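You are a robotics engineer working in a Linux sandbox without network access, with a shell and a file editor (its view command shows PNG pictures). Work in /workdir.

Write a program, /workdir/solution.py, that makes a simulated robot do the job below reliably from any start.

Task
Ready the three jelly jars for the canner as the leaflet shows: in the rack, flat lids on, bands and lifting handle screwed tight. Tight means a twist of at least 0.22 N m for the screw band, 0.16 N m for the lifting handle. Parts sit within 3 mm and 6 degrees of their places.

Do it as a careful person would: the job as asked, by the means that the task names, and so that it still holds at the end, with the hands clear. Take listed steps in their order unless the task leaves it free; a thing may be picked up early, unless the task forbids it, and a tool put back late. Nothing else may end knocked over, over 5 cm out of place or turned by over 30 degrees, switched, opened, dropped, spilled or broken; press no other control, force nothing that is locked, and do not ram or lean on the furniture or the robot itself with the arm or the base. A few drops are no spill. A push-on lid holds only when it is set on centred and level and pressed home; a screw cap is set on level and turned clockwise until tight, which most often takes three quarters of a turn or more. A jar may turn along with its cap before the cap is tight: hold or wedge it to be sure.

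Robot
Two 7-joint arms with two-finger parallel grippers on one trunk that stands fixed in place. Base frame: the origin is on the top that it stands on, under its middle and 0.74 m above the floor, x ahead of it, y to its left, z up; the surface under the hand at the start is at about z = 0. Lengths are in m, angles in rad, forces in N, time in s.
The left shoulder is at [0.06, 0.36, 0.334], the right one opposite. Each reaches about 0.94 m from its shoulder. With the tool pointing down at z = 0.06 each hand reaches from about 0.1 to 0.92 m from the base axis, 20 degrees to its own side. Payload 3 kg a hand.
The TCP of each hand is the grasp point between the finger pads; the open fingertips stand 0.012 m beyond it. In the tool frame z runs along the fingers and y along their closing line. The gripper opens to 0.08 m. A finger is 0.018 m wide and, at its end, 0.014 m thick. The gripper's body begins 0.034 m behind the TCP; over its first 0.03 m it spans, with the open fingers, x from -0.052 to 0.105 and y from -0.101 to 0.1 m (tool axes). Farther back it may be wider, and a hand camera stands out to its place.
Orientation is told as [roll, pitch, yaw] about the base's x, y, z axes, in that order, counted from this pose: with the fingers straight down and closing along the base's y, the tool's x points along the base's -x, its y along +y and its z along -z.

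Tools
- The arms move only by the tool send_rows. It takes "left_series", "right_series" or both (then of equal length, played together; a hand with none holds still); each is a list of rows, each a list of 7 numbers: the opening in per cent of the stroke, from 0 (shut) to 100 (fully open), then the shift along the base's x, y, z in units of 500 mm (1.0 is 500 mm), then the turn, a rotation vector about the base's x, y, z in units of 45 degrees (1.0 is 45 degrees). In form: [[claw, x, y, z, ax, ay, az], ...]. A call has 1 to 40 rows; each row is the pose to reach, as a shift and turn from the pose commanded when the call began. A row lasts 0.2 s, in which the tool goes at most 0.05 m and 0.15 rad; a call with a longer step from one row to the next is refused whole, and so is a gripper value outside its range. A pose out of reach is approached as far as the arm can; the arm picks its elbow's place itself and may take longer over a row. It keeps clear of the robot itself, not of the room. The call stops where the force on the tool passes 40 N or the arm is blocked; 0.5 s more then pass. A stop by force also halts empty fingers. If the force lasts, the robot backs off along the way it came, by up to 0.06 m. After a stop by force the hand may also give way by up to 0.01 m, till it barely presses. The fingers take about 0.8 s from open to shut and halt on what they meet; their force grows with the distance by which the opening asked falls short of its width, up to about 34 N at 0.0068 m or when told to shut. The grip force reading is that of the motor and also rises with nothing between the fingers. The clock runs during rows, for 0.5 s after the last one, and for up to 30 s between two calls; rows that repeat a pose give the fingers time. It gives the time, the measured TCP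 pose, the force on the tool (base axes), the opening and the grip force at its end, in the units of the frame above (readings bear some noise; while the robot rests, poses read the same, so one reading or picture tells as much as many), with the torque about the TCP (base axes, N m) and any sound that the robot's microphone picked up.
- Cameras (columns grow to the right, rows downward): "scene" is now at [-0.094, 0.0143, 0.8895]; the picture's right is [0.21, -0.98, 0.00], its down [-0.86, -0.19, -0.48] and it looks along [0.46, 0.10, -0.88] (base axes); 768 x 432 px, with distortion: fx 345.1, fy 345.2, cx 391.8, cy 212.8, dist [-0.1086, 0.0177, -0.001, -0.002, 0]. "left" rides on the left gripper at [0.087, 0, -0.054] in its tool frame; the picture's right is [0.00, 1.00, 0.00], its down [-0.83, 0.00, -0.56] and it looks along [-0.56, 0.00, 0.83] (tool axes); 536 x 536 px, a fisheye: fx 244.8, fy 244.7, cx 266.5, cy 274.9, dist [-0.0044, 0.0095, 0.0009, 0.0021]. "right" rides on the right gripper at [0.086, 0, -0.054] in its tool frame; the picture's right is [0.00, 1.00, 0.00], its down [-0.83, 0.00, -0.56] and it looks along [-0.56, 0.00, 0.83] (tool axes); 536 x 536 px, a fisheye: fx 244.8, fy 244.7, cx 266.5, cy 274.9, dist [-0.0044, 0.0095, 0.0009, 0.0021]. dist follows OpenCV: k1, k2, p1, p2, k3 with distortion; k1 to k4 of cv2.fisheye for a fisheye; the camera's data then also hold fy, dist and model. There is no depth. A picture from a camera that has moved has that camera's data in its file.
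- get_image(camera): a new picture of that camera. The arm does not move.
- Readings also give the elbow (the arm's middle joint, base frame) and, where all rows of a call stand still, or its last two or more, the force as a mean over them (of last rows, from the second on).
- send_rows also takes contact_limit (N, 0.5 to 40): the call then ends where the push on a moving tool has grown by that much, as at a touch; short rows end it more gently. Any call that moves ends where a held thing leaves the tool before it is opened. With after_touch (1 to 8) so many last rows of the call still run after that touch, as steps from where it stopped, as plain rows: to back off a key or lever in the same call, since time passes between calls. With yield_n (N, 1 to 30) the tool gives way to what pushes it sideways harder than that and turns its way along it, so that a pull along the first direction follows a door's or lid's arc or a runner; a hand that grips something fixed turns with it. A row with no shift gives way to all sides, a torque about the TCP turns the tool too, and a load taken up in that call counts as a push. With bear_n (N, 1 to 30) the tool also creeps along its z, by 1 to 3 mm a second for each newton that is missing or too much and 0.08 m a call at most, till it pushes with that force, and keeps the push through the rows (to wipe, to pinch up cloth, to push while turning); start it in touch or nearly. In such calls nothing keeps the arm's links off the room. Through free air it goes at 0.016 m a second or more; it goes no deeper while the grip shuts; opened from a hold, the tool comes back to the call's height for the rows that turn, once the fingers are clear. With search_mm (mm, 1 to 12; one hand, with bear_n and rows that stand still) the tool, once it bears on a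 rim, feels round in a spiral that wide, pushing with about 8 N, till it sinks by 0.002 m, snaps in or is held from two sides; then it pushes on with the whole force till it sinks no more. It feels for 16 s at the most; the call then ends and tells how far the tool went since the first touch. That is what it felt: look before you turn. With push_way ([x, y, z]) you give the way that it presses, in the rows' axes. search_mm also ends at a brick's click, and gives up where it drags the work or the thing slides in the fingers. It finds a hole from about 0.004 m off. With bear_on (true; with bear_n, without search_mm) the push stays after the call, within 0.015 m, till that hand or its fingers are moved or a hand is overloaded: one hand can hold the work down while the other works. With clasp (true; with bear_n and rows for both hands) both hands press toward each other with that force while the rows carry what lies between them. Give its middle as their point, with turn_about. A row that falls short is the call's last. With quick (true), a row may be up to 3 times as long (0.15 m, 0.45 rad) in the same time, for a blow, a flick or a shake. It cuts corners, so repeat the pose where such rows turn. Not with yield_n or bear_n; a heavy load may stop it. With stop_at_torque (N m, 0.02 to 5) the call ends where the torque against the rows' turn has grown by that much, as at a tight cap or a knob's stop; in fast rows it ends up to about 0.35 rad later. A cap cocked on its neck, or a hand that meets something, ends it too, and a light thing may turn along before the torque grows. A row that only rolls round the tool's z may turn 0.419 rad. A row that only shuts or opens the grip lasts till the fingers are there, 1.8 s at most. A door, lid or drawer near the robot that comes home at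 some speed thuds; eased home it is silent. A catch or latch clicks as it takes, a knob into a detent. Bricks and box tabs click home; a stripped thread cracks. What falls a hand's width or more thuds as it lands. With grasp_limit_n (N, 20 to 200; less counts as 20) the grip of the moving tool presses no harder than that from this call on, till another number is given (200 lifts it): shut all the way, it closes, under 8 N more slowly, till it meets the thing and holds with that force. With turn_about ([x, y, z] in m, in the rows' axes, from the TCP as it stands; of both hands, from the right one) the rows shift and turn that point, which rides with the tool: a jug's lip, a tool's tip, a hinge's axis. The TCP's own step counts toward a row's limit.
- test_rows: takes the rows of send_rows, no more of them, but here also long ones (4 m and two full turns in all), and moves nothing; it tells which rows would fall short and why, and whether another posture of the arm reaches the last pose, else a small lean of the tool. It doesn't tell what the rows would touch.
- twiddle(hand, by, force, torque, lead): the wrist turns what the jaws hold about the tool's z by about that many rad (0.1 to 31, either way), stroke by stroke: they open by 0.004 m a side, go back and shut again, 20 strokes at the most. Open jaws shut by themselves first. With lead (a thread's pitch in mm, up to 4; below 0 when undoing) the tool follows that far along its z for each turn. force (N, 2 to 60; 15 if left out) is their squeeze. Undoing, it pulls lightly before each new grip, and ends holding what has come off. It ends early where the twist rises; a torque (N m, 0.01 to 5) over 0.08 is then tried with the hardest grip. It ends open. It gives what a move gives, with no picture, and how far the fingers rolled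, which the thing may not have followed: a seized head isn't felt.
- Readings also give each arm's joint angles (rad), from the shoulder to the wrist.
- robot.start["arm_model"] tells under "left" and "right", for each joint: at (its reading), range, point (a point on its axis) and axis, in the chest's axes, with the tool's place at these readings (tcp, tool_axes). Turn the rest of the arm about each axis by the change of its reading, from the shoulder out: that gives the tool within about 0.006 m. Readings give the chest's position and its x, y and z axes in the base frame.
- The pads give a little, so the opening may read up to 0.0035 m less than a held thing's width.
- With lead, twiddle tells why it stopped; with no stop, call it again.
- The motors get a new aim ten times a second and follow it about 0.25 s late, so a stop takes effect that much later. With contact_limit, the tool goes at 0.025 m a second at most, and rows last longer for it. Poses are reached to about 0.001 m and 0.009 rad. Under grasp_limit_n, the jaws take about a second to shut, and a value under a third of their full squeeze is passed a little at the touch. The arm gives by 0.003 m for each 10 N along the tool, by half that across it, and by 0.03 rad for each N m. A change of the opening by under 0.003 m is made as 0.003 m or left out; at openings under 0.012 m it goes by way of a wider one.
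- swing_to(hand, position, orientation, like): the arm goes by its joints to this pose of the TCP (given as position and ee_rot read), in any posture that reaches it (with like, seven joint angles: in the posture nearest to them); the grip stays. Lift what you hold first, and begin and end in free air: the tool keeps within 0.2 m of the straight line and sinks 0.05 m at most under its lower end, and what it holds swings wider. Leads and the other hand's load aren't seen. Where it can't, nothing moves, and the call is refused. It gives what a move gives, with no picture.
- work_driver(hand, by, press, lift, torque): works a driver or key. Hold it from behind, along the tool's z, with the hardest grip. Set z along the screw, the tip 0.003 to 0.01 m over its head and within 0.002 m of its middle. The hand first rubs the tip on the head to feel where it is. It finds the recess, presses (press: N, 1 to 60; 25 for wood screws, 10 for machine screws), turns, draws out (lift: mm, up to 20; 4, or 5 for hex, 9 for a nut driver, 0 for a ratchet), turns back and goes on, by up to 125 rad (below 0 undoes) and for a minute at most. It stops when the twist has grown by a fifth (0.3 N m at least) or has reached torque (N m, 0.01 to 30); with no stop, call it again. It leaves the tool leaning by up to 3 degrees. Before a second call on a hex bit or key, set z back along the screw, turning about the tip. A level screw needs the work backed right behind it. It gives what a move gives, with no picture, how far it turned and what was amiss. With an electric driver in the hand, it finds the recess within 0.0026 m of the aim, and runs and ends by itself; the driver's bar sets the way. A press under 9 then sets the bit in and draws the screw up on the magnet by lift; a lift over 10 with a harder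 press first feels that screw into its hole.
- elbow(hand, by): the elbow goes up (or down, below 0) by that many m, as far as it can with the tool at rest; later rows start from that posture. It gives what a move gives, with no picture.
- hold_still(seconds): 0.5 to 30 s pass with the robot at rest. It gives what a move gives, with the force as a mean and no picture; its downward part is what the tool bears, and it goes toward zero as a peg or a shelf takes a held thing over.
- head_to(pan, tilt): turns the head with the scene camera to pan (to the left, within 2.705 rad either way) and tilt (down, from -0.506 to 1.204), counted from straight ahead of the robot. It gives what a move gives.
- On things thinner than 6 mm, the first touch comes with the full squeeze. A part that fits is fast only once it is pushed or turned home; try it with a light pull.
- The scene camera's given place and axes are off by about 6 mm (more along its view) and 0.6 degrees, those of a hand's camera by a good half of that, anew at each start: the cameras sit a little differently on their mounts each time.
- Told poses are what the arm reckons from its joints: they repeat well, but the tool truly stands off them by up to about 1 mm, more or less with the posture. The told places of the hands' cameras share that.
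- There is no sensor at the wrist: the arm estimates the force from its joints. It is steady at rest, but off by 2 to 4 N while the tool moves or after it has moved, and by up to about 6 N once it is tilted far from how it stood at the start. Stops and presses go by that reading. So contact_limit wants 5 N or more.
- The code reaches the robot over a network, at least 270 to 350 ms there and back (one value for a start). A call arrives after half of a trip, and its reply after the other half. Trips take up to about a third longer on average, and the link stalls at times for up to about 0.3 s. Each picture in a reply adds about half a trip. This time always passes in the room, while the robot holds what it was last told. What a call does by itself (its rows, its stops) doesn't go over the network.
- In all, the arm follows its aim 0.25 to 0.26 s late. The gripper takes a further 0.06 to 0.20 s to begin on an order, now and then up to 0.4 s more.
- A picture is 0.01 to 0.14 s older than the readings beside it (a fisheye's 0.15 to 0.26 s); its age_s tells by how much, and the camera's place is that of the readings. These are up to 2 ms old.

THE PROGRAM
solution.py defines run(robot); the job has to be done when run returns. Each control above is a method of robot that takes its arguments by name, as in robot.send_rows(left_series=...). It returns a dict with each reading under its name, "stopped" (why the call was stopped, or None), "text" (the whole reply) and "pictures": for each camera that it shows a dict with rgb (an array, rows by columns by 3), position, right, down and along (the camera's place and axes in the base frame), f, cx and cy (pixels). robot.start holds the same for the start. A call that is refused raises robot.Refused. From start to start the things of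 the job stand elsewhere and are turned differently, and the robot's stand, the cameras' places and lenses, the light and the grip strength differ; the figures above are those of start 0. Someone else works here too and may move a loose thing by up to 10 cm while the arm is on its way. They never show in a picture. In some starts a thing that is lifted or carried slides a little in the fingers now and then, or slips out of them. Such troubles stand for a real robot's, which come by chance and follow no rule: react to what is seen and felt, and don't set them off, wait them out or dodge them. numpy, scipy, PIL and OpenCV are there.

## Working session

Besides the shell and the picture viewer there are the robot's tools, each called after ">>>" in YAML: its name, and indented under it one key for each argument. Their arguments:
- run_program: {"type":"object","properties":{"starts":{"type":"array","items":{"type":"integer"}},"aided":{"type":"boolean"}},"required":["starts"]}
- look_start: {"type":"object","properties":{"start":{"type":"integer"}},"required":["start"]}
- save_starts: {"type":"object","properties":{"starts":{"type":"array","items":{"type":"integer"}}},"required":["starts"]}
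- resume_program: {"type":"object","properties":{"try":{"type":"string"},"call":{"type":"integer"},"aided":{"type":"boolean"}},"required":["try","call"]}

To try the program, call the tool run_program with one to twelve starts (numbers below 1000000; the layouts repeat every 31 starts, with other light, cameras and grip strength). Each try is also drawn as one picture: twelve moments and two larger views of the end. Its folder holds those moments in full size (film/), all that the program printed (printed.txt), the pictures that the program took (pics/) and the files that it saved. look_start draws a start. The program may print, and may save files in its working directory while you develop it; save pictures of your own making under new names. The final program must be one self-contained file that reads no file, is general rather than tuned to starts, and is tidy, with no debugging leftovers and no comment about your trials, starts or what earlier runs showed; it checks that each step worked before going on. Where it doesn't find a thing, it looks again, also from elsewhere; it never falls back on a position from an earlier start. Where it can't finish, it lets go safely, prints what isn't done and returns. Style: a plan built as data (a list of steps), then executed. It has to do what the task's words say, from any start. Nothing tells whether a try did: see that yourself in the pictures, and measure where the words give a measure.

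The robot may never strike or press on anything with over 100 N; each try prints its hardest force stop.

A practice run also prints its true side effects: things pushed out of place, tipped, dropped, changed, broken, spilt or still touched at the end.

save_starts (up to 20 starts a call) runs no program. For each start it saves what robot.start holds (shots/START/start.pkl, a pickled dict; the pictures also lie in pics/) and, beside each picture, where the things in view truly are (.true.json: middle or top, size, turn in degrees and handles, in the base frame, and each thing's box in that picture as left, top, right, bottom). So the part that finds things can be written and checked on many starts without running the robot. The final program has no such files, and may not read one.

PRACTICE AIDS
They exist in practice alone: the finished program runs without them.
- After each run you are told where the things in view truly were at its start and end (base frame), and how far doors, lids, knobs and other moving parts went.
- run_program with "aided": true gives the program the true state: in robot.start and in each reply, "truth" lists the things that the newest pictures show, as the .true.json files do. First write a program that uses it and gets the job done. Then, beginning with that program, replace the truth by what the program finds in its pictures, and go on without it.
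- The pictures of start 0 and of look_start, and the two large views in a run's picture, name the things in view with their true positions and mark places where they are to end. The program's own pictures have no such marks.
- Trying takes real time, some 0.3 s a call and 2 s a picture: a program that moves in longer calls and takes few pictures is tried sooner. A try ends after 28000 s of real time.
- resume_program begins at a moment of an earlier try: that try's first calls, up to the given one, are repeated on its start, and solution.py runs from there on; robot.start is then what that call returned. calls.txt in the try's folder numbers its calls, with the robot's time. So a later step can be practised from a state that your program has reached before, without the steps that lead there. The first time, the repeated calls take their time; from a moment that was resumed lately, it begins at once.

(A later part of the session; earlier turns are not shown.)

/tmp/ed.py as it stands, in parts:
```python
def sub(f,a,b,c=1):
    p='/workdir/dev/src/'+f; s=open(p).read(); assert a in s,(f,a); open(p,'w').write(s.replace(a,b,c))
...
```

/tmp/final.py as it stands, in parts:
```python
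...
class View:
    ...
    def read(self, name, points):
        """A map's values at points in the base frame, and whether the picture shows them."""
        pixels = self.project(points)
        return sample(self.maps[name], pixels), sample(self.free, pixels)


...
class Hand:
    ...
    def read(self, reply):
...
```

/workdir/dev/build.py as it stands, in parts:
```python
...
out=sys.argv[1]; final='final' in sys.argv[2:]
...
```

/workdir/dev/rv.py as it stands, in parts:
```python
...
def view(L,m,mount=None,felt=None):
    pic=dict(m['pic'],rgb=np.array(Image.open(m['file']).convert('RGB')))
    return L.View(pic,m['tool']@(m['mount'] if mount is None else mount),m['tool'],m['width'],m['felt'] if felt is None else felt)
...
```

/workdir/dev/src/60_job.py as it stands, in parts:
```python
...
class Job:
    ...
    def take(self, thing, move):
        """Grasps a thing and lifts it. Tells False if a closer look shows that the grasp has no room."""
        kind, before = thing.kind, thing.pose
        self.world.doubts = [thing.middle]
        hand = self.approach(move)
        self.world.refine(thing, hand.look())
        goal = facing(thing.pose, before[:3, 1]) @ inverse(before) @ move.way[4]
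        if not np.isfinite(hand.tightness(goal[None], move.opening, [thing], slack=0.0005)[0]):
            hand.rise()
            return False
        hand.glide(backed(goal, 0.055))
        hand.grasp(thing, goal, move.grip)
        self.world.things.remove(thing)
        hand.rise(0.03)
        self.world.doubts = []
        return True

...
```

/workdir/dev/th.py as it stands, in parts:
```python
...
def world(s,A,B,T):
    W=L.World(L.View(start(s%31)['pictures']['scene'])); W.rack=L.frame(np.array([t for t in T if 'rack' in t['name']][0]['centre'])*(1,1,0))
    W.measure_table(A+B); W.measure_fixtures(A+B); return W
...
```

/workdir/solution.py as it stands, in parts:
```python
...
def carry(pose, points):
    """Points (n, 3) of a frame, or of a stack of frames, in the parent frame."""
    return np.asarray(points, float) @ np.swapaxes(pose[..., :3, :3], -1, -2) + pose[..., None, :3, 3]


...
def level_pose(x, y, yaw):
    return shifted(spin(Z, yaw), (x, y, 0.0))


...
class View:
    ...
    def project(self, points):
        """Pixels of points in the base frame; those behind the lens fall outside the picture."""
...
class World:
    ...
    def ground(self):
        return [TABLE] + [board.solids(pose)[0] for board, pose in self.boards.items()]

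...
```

```bash
cd /workdir; cat dev/src/30_camera.py dev/src/32_fit.py | grep -v '# dev$'
```

```text
# --------------------------------------------------------------------------- cameras

def camera_pose(picture):
    axes = np.transpose([picture["right"], picture["down"], picture["along"]])
    return frame(picture["position"], Rotation.from_matrix(axes).as_matrix())


def sample(image, pixels):
    """Values of an image between its pixels."""
    flat = np.asarray(pixels, np.float32).reshape(-1, 2)
    padded = np.pad(flat, ((0, -len(flat) % 512 or 512), (0, 0))).reshape(-1, 512, 2)
    values = cv2.remap(image, padded, None, cv2.INTER_LINEAR, borderMode=cv2.BORDER_REPLICATE)
    return values.reshape(-1, *image.shape[2:])[:len(flat)].reshape(*np.shape(pixels)[:-1], *image.shape[2:])


def blur(image, sigma):
    return cv2.GaussianBlur(np.asarray(image, np.float32), (0, 0), sigma)


def ramp(value, low, high):
    return np.clip((value - low) / (high - low), 0.0, 1.0)


def chroma_of(rgb):
    light = np.log(blur(rgb, 0.8) + 6.0)
    return light[..., (0, 2)] - light[..., 1:2]


class View:
    """A picture with its lens and pose, its colours sorted by material, and what the gripper hides."""

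    def __init__(self, picture, pose=None, tool=None, opening=STROKE, felt=None):
        self.pose = camera_pose(picture) if pose is None else pose
        self.tool = tool
        self.focal = np.array([picture["f"], picture["fy"]])
        self.middle = np.array([picture["cx"], picture["cy"]])
        self.dist, self.fisheye = np.asarray(picture["dist"], float), picture["model"] == "fisheye"
        self.rgb = blur(picture["rgb"], 0.7)
        self.free = self.free_mask(opening)
        self.felt = self.felt_colour() if felt is None else felt
        self.rgb *= np.exp(np.insert(FELT_CHROMA - self.felt, 1, 0.0)).astype(np.float32)

    @property
    def eye(self):
        return self.pose[:3, 3]

    def project(self, points):
        """Pixels of points in the base frame; those behind the lens fall outside the picture."""
        local, k = (points - self.eye) @ self.pose[:3, :3], self.dist
        if self.fisheye:
            off = np.hypot(local[..., 0], local[..., 1]) + 1e-12
            angle = np.arctan2(off, local[..., 2])
            bent = angle * np.polyval([*k[::-1], 1.0], angle ** 2)
            return local[..., :2] * (bent / off)[..., None] * self.focal + self.middle
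        x, y = np.moveaxis(local[..., :2] / np.maximum(local[..., 2:], 1e-6), -1, 0)
        r2 = x * x + y * y
        gain = np.polyval([k[4], k[1], k[0], 1.0], r2)
        flat = np.stack([x * gain + 2 * k[2] * x * y + k[3] * (r2 + 2 * x * x),
                         y * gain + k[2] * (r2 + 2 * y * y) + 2 * k[3] * x * y], -1)
        return np.clip(flat, -9.0, 9.0) * self.focal + self.middle

    def free_mask(self, opening):
        """One where the picture shows the room, zero at its rim and on the gripper."""
        free = np.zeros(self.rgb.shape[:2], np.uint8)
        if self.fisheye:
            cv2.circle(free, tuple(np.round(self.middle).astype(int).tolist()), len(free) // 2 - 10, 1, -1)
        else:
            free[:] = 1
        if self.tool is not None:
            parts = [grid((-0.032, 0.033), (y, y + 0.025), (-0.1, -0.033)) for y in np.arange(-0.15, 0.15, 0.025)]
            for side in (-1.0, 1.0):
                inner = opening / 2.0 - 0.001
                parts += [grid((-0.01, 0.01), side * (inner + np.array([0.0, 0.017])), (-0.012, 0.013)),
                          grid((-0.012, 0.012), side * (inner + np.array([0.004, 0.028])), (-0.034, -0.008))]
            for part in parts:
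                cv2.fillConvexPoly(free, cv2.convexHull(self.project(carry(self.tool, part)).astype(np.int32)), 0)
        return cv2.erode(free, np.ones((7, 7), np.uint8), borderValue=0).astype(np.float32)

    def felt_colour(self):
        """Red and blue against green on the table's felt, the greenest thing in view."""
        pixels = self.project(grid(np.linspace(0.15, 0.55, 30), np.linspace(-0.5, 0.5, 70), (0.0,)))
        table = sample(chroma_of(self.rgb), pixels)[sample(self.free, pixels) > 0.5]
        return np.median(table[table[:, 0] < np.percentile(table[:, 0], 20) + 0.08], 0)

    @cached_property
    def maps(self):
        """For each material a map from 0 to 1, and the logarithm of the brightness."""
        red, blue = np.moveaxis(chroma_of(self.rgb) - np.float32(FELT_CHROMA), -1, 0)
        felt = 1.0 - ramp(red, 0.07, 0.17)
        jelly = ramp(red, 0.42, 0.7) * ramp(red + blue, 0.45, 0.7)
        gold = np.maximum(ramp(-blue, 0.35, 0.6) * ramp(-red - blue, -0.1, 0.15),
                          ramp(self.rgb[..., 1], 190.0, 220.0) * ramp(-red - blue, -0.15, 0.0))
        grey = ramp(red + blue, 0.1, 0.25) * ramp(blue - 0.25 * red, -0.16, -0.04) * (1.0 - ramp(red, 0.4, 0.55))
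        wood = ramp(red, 0.15, 0.3) * ramp(0.25 * red - blue, 0.1, 0.22) * (1.0 - np.maximum(jelly, gold))
        plain = np.maximum(grey, 1.0 - np.max([felt, jelly, gold, wood], 0))
        light = np.log(blur(self.rgb[..., 1], 0.8) + 6.0)
        usual = np.average(light, weights=felt * self.free + 1e-6)
        dark = grey * (1.0 - ramp(light - usual, 0.3, 0.7))
        return {"felt": felt, "jelly": jelly, "gold": gold, "grey": grey, "wood": wood, "plain": plain, "dark": dark,
                "light": light}

    def cover(self, points):
        """Leaves out the part of the picture that a thing with these points takes up."""
        cv2.fillConvexPoly(self.free, cv2.convexHull(self.project(points).astype(np.int32)), 0.0)

    def read(self, name, points):
        """A map's values at points in the base frame, and whether the picture shows them."""
        pixels = self.project(points)
        return sample(self.maps[name], pixels), sample(self.free, pixels)


def seen(views, name, points):
    """A map's mean over the views that show each point; zero where none does."""
    values, shown = np.swapaxes([view.read(name, points) for view in views], 0, 1)
    return (values * shown).sum(0) / np.maximum(shown.sum(0), 0.5)


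def sheet(low, high, height, step):
    """A level grid of points, as an image whose rows go along x and whose columns go along y."""
    xs, ys = np.arange(low[0], high[0], step), np.arange(low[1], high[1], step)
    return grid(xs, ys, (height,)).reshape(len(xs), len(ys), 3)


def ring_mean(image, inner, outer, step):
    """Around each point of a sheet, the mean between two radii."""
    span = np.arange(-int(outer / step), int(outer / step) + 1) * step
    radius = np.hypot(span[:, None], span)
    kernel = ((radius >= inner) & (radius <= outer)).astype(np.float32)
    return cv2.filter2D(np.asarray(image, np.float32), -1, kernel / kernel.sum(), borderType=cv2.BORDER_CONSTANT)


def peaks(score, points, count, apart, least=-np.inf):
    """The points with the highest scores, no two of them close together."""
    score, points, found = score.ravel().copy(), points.reshape(-1, 3), []
    while len(found) < count and score.max(initial=-np.inf) > least:
        found.append(points[np.argmax(score)])
        score[np.linalg.norm(points - found[-1], axis=1) < apart] = -np.inf
    return found


# --------------------------------------------------------------------------- fitting outlines

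def circle_edge(radius, height, facing=1.0, count=48):
    """Points of a circle about z, with the way (out or in) in which the seen surface ends."""
    return ring(radius, height, count), ring(facing, 0.0, count)


def join(*edges):
    return tuple(np.vstack(part) for part in zip(*edges))


def part_of(edge, keep):
    return edge[0][keep], edge[1][keep]


def silhouette(profile, eye, spacing=0.003):
    """Outline of a turned shape (radius and height, from the bottom up) as seen from a point."""
    profile = np.asarray(profile, float)
    start, end = profile[:-1], profile[1:]
    normal = unit((end - start)[:, ::-1] * (1.0, -1.0))
    cosine = (np.sum(normal * start, 1) - normal[:, 1] * eye[2]) / (normal[:, 0] * np.hypot(*eye[:2]) + 1e-12)
    limit = np.arccos(np.clip(cosine, -1.0, 1.0))
    share = lambda length: (np.arange(round(length / spacing)) + 0.5)[:, None] / max(round(length / spacing), 1)
    rows = []
    for k in range(len(start)):
        if abs(cosine[k]) < 1.0:
            a, b = np.r_[start[k], limit[k], normal[k]], np.r_[end[k], limit[k], normal[k]]
            rows.append(a + share(np.linalg.norm(b - a)) * (b - a))
        if k:
            a, b = np.r_[start[k], limit[k - 1], normal[k - 1]], np.r_[start[k], limit[k], normal[k]]
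            rows.append(a + share(start[k, 0] * abs(limit[k] - limit[k - 1])) * (b - a))
    rows = np.vstack(rows)
    radius, height, angle, out, up = np.vstack([rows, rows * (1, 1, -1, 1, 1)]).T
    way = np.stack([np.cos(angle + np.arctan2(eye[1], eye[0])), np.sin(angle + np.arctan2(eye[1], eye[0])), 0 * angle], -1)
    points, rough = way * radius[:, None] + height[:, None] * Z, way * out[:, None] + up[:, None] * Z
    sight, around = unit(eye - points), np.cross(Z, way)
    across = np.cross(around, sight)
    on_face = np.abs(np.sum(rough * sight, 1)) < 1e-6
    normals = unit(np.where(on_face[:, None], rough, across * np.sign(np.sum(across * rough, 1))[:, None]))
    ray = points[:, None] + sight[:, None] * np.linspace(-0.05, 0.05, 26)[:, None]
    inside = np.hypot(ray[..., 0], ray[..., 1]) < np.interp(ray[..., 2], profile[:, 1], profile[:, 0]) - 0.0005
    return points[~inside.any(1)], normals[~inside.any(1)]


def hidden(points, eye, solids):
    """Which points lie behind one of the solids."""
    if not len(points):
        return np.zeros(0, bool)
    depth = np.linspace(0.0, 1.0, 25)[1:, None] ** 2
    return clearance(points[:, None] + (eye - points)[:, None] * depth, solids, most=0.002) < 0.0


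def free_motions(pose, shifts=(X, Y, Z), turns=None):
    """The small motions that a fit may use, about the pose's own origin; it may tip unless told otherwise."""
    turns = pose[:3, :2].T if turns is None else turns
    return np.array([[*way, 0, 0, 0] for way in shifts] + [[0, 0, 0, *(25.0 * np.asarray(way))] for way in turns], float)


def sliding(pose):
    return free_motions(pose, (X, Y), ())


def tipping(pose):
    return free_motions(pose, (X, Y))


def moved(pose, change):
    return frame(pose[:3, 3] + change[:3], nudge(change)[:3, :3] @ pose[:3, :3])


def find_edges(view, shape, pose, reach, hiders):
    """For the outline points that a view shows: points, pixels, pixel normals, offsets to edges, strengths."""
    points, normals = shape.outline(carry(inverse(pose), [view.eye])[0])
    points, normals = carry(pose, points), normals @ pose[:3, :3].T
    keep = (sample(view.free, view.project(points)) > 0.5) & ~hidden(points, view.eye, hiders)
    points, normals = points[keep], normals[keep]
    pixels = view.project(points)
    across = unit(view.project(points + 1e-4 * normals) - pixels)
    span = max(reach * view.focal[0] / np.linalg.norm(pose[:3, 3] - view.eye), 1.5)
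    offsets = np.arange(-np.ceil(span) - 1.5, np.ceil(span) + 2.0, 0.5)
    line = sample(view.rgb, pixels[:, None] + offsets[:, None] * across[:, None])
    strength, offsets = shape.contrast(line[:, :-4], line[:, 4:]), offsets[2:-2]
    crest = (strength[:, 1:-1] >= strength[:, :-2]) & (strength[:, 1:-1] > strength[:, 2:])
    worth = np.maximum(strength[:, 1:-1], 0.0) ** 0.5 * crest * np.exp(-0.7 * (offsets[1:-1] / span) ** 2)
    rows, best = np.arange(len(points)), np.argmax(worth, 1) + 1
    before, top, after = (strength[rows, best + k] for k in (-1, 0, 1))
    fine = np.clip(0.25 * (before - after) / np.minimum(before - 2.0 * top + after, -1e-9), -0.25, 0.25)
    return points, pixels, across, offsets[best] + fine, np.clip(top, 0.0, 1.0) * (worth[rows, best - 1] > 0.0)


def fit(views, shape, pose, reaches=(0.008, 0.005, 0.003, 0.002, 0.0015), motions=free_motions, hiders=()):
    """Moves a shape onto the edges in the views. Gives its pose and the share of its outline that fits."""
    for reach in reaches:
        ways, slopes, offsets, weights = motions(pose), [], [], []
        for view in views:
            points, pixels, across, offset, strength = find_edges(view, shape, pose, reach, hiders)
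            steps = ways[:, None, :3] + np.cross(ways[:, None, 3:], points - pose[:3, 3])
            slopes.append(np.sum((view.project(points + 1e-5 * steps) - pixels) * across, -1).T / 1e-5)
            offsets.append(offset)
            weights.append(strength)
        slopes, offsets, weights = np.vstack(slopes), np.concatenate(offsets), np.concatenate(weights)
        change = np.zeros(len(ways))
        for slack in 250.0 * reach * np.array([3.0, 2.0, 1.5, 1.2, 1.2]):
            weight = weights / (1.0 + ((offsets - slopes @ change) / max(slack, 0.6)) ** 2)
            normal = (slopes.T * weight) @ slopes + np.eye(len(ways)) / 0.002 ** 2
            change = np.linalg.solve(normal, (slopes.T * weight) @ offsets)
        pose = moved(pose, change @ ways)
    return pose, agreement(views, shape, pose, hiders)


def agreement(views, shape, pose, hiders=()):
    """The share of a shape's outline that lies on edges, which glare may swell; low where little of it shows."""
    total, count = 0.0, 0
    for view in views:
        offsets, strengths = find_edges(view, shape, pose, 0.0015, hiders)[3:]
        total += max(strengths @ np.exp(-0.5 * ((offsets - swell) / 0.9) ** 2) for swell in (0.0, 0.5, 1.0))
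        count += len(offsets)
    return total / max(count, 25)


def best_fit(views, shape, poses, keep=3, **options):
    """The best fit from several first guesses."""
    rough = sorted((fit(views, shape, pose, (0.009, 0.006, 0.004), **options) for pose in poses), key=lambda f: -f[1])
    return max((fit(views, shape, pose, (0.004, 0.003, 0.002, 0.0015), **options) for pose, _ in rough[:keep]),
               key=lambda f: f[1])


def slide_onto(views, shape, pose, hiders=()):
    """Fits a shape that can only have slid sideways, from farther off if it doesn't fit well nearby."""
    near = fit(views, shape, pose, (0.005, 0.003, 0.002, 0.0015), sliding, hiders)
    if near[1] > 0.7:
        return near
    wide = best_fit(views, shape, shifted(pose, ring(0.007, 0.0, 6)), motions=sliding, hiders=hiders)
    return wide if wide[1] > near[1] + 0.08 else near


def step_of(weights, full, floor=12.0):
    """Contrast: how far a mix of red, green and blue falls from inside to outside, against the brightness."""
    return lambda inner, outer: (inner - outer) @ np.float32(weights) / (full * ((inner + outer).mean(-1) / 2.0 + floor))


def any_step(inner, outer):
    """Contrast of any change in brightness or, counting more, in colour."""
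    change = np.log((inner + 8.0) / (outer + 8.0))
    light = change.mean(-1)
    return np.sqrt(np.minimum(light ** 2, 0.05 + 0.1 * light ** 2) + 8.0 * np.var(change, -1)) / 0.2
```

```bash
cd /workdir; cat dev/src/34_rack.py dev/src/35_table.py | grep -v '# dev$'
```

```text
# --------------------------------------------------------------------------- finding the rack

CUPS = ring(CUP_SPREAD, RACK_FLOOR, 3)
HOLES = CUPS[:, None] + carry(spin(Z, np.pi / 2.0), np.vstack([np.zeros(3), ring(HOLE_SPREAD, 0.0, 6)]))


class Rack:
    """The disc with three cups round a stud; its frame lies on the table, with x toward the first cup."""

    contrast = staticmethod(step_of((1.0, -1.5, 0.6), 0.12))

    def outline(self, eye):
        return circle_edge(RACK_RADIUS, 0.002, count=120)

    def solids(self, pose):
        return [Solid(pose, (RACK_RADIUS - 0.001, 0.001)), Solid(pose, (0.008, CUP_RIM))] + [
            Solid(pose @ frame(cup * (1.0, 1.0, 0.0)), (0.031, CUP_RIM)) for cup in CUPS]


RACK = Rack()


def spot_rack(views, low=(0.1, -0.55), high=(0.65, 0.55)):
    """The middle of the disc that has felt round it and none on it, with how well it stands out."""
    step = 0.003
    points = sheet(low, high, RACK_FLOOR, step)
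    felt = seen(views, "felt", points)
    metal = seen(views, "grey", points) + seen(views, "jelly", points)
    score = (ring_mean(metal - felt, 0.0, RACK_RADIUS - 0.003, step)
             + ring_mean(felt - metal, RACK_RADIUS + 0.003, RACK_RADIUS + 0.02, step)) / 2.0
    return peaks(score, points, 1, 0.0)[0] * (1.0, 1.0, 0.0), score.max()


def find_holes(view, middle, cups=(0, 1, 2), yaws=np.radians(np.arange(-60.0, 60.0, 3.0)), reach=0.03):
    """The rack's rough pose by the holes in the given cups, which holes were found, and their pixels."""
    step, half = 0.0005, 0.082 + reach
    points = sheet(middle - half, middle + half, RACK_FLOOR, step)
    light, shown = view.read("light", points)
    dark = np.clip(blur(light, 0.004 / step) - blur(light, 0.0016 / step), -0.3, 0.3) * shown
    index = lambda spots: tuple(np.moveaxis(np.round((spots[..., :2] - points[0, 0, :2]) / step).astype(int), -1, 0))
    shifts = lambda most, by: grid(*[np.arange(-most, most + 1e-9, by)] * 2, (0.0,))
    poses = (frame(middle + shifts(reach, 0.002))[:, None] @ spin(Z, yaws)).reshape(-1, 4, 4)
    loose = cv2.dilate(dark, np.ones((7, 7), np.uint8))
    pose = poses[np.argmax(loose[index(carry(poses, HOLES[list(cups)].reshape(-1, 3)))].sum(1))]
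    found, spots = [], []
    for holes in HOLES[list(cups)]:
        tries = carry(pose, holes) + shifts(0.005, step)[:, None]
        for hole, row, column in zip(holes, *index(tries[np.argmax(dark[index(tries)].sum(1))])):
            patch = np.s_[row - 7:row + 8, column - 7:column + 8]
            top = np.unravel_index(np.argmax(dark[patch]), (15, 15))
            sight = view.eye - points[row, column]
            at_rim = points[row, column] + sight * (CUP_RIM - RACK_FLOOR) / sight[2] - carry(pose, holes)[0]
            whole = shown[patch].min() > 0.5 and np.hypot(*at_rim[:2]) < 0.026
            if whole and dark[patch].max() > 0.05 and 2 < min(top) and max(top) < 12:
                weight = np.maximum(dark[patch] - 0.6 * dark[patch].max(), 0.0)
                found.append(hole)
                spots.append(np.tensordot(weight, points[patch], 2) / weight.sum())
    return pose, np.reshape(found, (-1, 3)), view.project(np.reshape(spots, (-1, 3)))


def fit_holes(views, rack, cups):
    """The rack's pose made exact by the holes that show in the given cups."""
    middle, yaw = rack[:3, 3], turn_between(Z, X, rack[:3, 0])
    sightings = [(view, *find_holes(view, middle, cups, yaw + np.radians(np.arange(-6.0, 7.0, 1.5)), 0.004)[1:])
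                 for view in views]

    def misses(x):
        return np.concatenate([(x - (*middle[:2], yaw)) / (0.004, 0.004, 0.2)] + [
            (view.project(carry(level_pose(*x), holes)) - pixels).ravel() for view, holes, pixels in sightings])

    best = least_squares(misses, (*middle[:2], yaw), loss="soft_l1", f_scale=0.7, x_scale=0.01).x
    return level_pose(*best)


def calibrate(views, mount, middle):
    """The camera's true place on the tool and the rack's pose, from several views of the empty rack."""
    sightings = [(view, *find_holes(view, middle)) for view in views]
    sightings = [sighting for sighting in sightings if len(sighting[2]) >= 12]
    if len(sightings) < 2:
        return None
    first = sightings[0][1]
    yaw = np.arctan2(first[1, 0], first[0, 0])

    def misses(x):
        out = [x[:3] / 0.01, x[3:6] / 0.01]
        for view, pose, holes, pixels in sightings:
            thirds = np.round(turn_between(Z, first[:3, 0], pose[:3, 0]) / (2.0 * np.pi / 3.0))
            view.pose = view.tool @ mount @ nudge(x[:6])
            out.append((view.project(carry(level_pose(*x[6:8], x[8] + thirds * 2.0 * np.pi / 3.0), holes)) - pixels).ravel())
        return np.concatenate(out)

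    fit = least_squares(misses, [0, 0, 0, 0, 0, 0, *first[:2, 3], yaw], loss="soft_l1", f_scale=0.5, x_scale=0.01)
    if np.median(np.abs(misses(fit.x))) > 1.0:
        return None
    return mount @ nudge(fit.x[:6]), level_pose(*fit.x[6:])


# --------------------------------------------------------------------------- finding the table, boards and leaflet

def table_edge(views, rack, way, least):
    """How far the felt goes along x or y before the wooden rim and the wall; least where that doesn't show."""
    reach = np.arange(rack[:3, 3] @ way + 0.32, rack[:3, 3] @ way + 0.8, 0.004)
    across = Y if way[0] else X
    points = reach[:, None, None] * way + (np.arange(-0.7, 0.7, 0.01) + rack[:3, 3] @ across)[:, None] * across
    rim = np.min([seen(views, name, points + out * way)
                  for name, out in (("felt", -0.04), ("felt", -0.02), ("wood", 0.0))], 0).sum(1)
    return max(reach[np.argmax(rim)] + 0.005, least) if rim.max() > 4.0 else least


def level_motions(pose):
    return free_motions(pose, (X, Y), (0.25 * Z,))


def line_edge(a, b, outward, spacing=0.005):
    points = np.linspace(a, b, int(np.linalg.norm(np.subtract(a, b)) / spacing))[1:-1]
    return points, np.broadcast_to(unit(outward), points.shape)


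class Board:
    """A wooden board; its frame lies on the table under its middle."""

    contrast = staticmethod(step_of((1.0, -1.0, 0.0), 0.15))

    def __init__(self, length, width, socket=None):
        self.half, self.socket = np.array([length, width]) / 2.0, socket

    def outline(self, eye):
        x, y = self.half
        return join(*(line_edge((side * x, -y, BOARD_TOP), (side * x, y, BOARD_TOP), side * X) for side in (-1, 1)),
                    *(line_edge((-x, side * y, BOARD_TOP), (x, side * y, BOARD_TOP), side * Y) for side in (-1, 1)))

    def find(self, views, low, high):
        """Its pose, with x toward the socket if it has one, and how well it stands out."""
        step, yaws = 0.005, np.radians(np.arange(-90.0, 90.0, 4.0))
        points, offsets = sheet(low, high, BOARD_TOP, step), sheet((-0.2, -0.2), (0.201, 0.201), 0.0, step)
        wood = np.float32(seen(views, "wood", points) - seen(views, "felt", points))
        scores = []
        for yaw in yaws:
            beyond = (np.abs(offsets @ spin(Z, yaw)[:3, :2]) - self.half).max(-1)
            inside, around = beyond < 0.0, (beyond > 0.0) & (beyond < 0.02)
            kernel = np.float32(inside / inside.sum() - around / around.sum())
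            scores.append(cv2.filter2D(wood, -1, kernel, borderType=cv2.BORDER_CONSTANT) / 2.0)
        turn, row, column = np.unravel_index(np.argmax(scores), np.shape(scores))
        pose = fit(views, self, level_pose(*points[row, column, :2], yaws[turn]), motions=level_motions)[0]
        if self.socket:
            pose = max((pose, pose @ spin(Z, np.pi)), key=lambda way: -seen(
                views, "wood", carry(way, ring(0.003, 0.04, 8) + self.socket * X)).mean() + seen(
                views, "wood", carry(way, ring(0.011, 0.04, 8) + self.socket * X)).mean())
        return pose, np.max(scores)

    def solids(self, pose):
        socket = [Solid(pose @ frame(self.socket * X), (0.015, 0.04))] if self.socket else []
        return [Solid(pose, (*self.half, BOARD_TOP))] + socket


class Leaflet:
    """The folded card that stands behind the rack; its frame lies on the table under its ridge."""

    depth, width, height = 0.0965, 0.21, 0.265
    contrast = staticmethod(any_step)

    def face(self, across, up):
        """Points of the printed face, or of the table before it where up is below zero."""
        y, up = grid(across, up).T
        return np.stack([np.where(up > 0.0, up * self.depth / self.height, up) - self.depth, y, np.maximum(up, 0.0)], -1)

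    def outline(self, eye):
        foot = self.face((-self.width, self.width), (0.0,))
        top = self.face((-self.width, self.width), (0.15,))
        return join(line_edge(*foot, (-self.depth, 0.0, -self.height)),
                    line_edge(foot[0], top[0], -Y), line_edge(foot[1], top[1], Y))

    def find(self, views, rack):
        """Its pose, and how well it stands out."""
        inside = np.vstack([self.face(np.linspace(-0.2, 0.2, 15), (0.008, 0.02)),
                            self.face((-0.2, -0.19, 0.19, 0.2), np.linspace(0.01, 0.07, 4))])
        around = np.vstack([self.face(np.linspace(-0.2, 0.2, 15), (-0.006, -0.018)),
                            self.face((-0.23, -0.22, 0.22, 0.23), np.linspace(0.01, 0.07, 4))])
        spots = rack[:3, 3] + grid(np.arange(0.18, 0.36, 0.008), np.arange(-0.25, 0.25, 0.008), (0.0,))
        poses = (frame(spots)[:, None] @ spin(Z, np.radians(np.arange(-9.0, 10.0, 3.0)))).reshape(-1, 4, 4)
        scores = seen(views, "plain", carry(poses, inside)).mean(1) - seen(views, "plain", carry(poses, around)).mean(1)
        return fit(views, self, poses[np.argmax(scores)], (0.006, 0.004, 0.003, 0.002), level_motions)[0], scores.max()

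    def solids(self, pose):
        lean, half = np.arctan2(self.depth, self.height), np.hypot(self.depth, self.height) / 2.0
        faces = [frame((0.0, 0.0, self.height)) @ spin(Y, side * lean) @ frame((side * 0.015, 0.0, -half))
                 for side in (-1.0, 1.0)]
        return [Solid(pose @ face, (0.016, self.width, half)) for face in faces] + [
            Solid(pose, (self.depth / 2.0, self.width, self.height / 2.0))]


JAR_BOARD, LID_BOARD, LEAFLET = Board(0.3, 0.1, socket=0.13), Board(0.26, 0.17), Leaflet()
```

```bash
cd /workdir; cat > /tmp/e34d.py <<'EOF'
exec(open('/tmp/ed.py').read())
sub('60_job.py','''        kind, before = thing.kind, thing.pose
        self.world.doubts = [thing.middle]''','''        before, self.world.doubts = thing.pose, [thing.middle]''')
EOF
python3 /tmp/e34d.py; python3 dev/build.py /tmp/final.py final; awk 'length>124{print NR": "$0}' /tmp/final.py
```

```text
670:             out.append((view.project(carry(level_pose(*x[6:8], x[8] + thirds * 2.0 * np.pi / 3.0), holes)) - pixels).ravel())
877:         """The best pose and its score. Both ways round are tried; it is more likely upright, and not sunk into the ground."""
1504:         """Goes to a posture by the joints. The robot refuses some long swings, above all with a load, but not their parts."""
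1659:         """Goes in to the goal and takes hold of a thing. For one that lies very flat, the fingertips feel for the ground."""
```

```bash
cd /workdir; cat > /tmp/e34e.py <<'EOF'
exec(open('/tmp/ed.py').read())
sub('34_rack.py','''            out.append((view.project(carry(level_pose(*x[6:8], x[8] + thirds * 2.0 * np.pi / 3.0), holes)) - pixels).ravel())''','''            rack = level_pose(*x[6:8], x[8] + thirds * 2.0 * np.pi / 3.0)
            out.append((view.project(carry(rack, holes)) - pixels).ravel())''')
sub('36_things.py','''"""The best pose and its score. Both ways round are tried; it is more likely upright, and not sunk into the ground."""''','''"""The best pose and its score. Both ways up are tried; upright and not sunk into the ground is likelier."""''')
sub('50_hand.py','''"""Goes to a posture by the joints. The robot refuses some long swings, above all with a load, but not their parts."""''','''"""Goes to a posture by the joints; a swing that is too long to be allowed is made in parts."""''')
sub('50_hand.py','''"""Goes in to the goal and takes hold of a thing. For one that lies very flat, the fingertips feel for the ground."""''','''"""Goes in to the goal and takes hold of a thing. If that lies very flat, the fingertips feel for the ground."""''')
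EOF
python3 /tmp/e34e.py; python3 dev/build.py solution.py final; python3 -m py_compile solution.py; rm -rf dev/src_034; cp -r dev/src dev/src_034; cp solution.py dev/final_034.py; timeout 200 dev/dry.sh 25
```

```text
      1 SIGHT 25 left (31.5 0.0 37.5 p-40.0 r0.0) wrist az 30 [(-134, 40, 26, 0), (-74, 25, 32, 0), (-164, 40, 26, 0)]
      1 25 calls 222 clock 475 cpu 29.4 [9]
```

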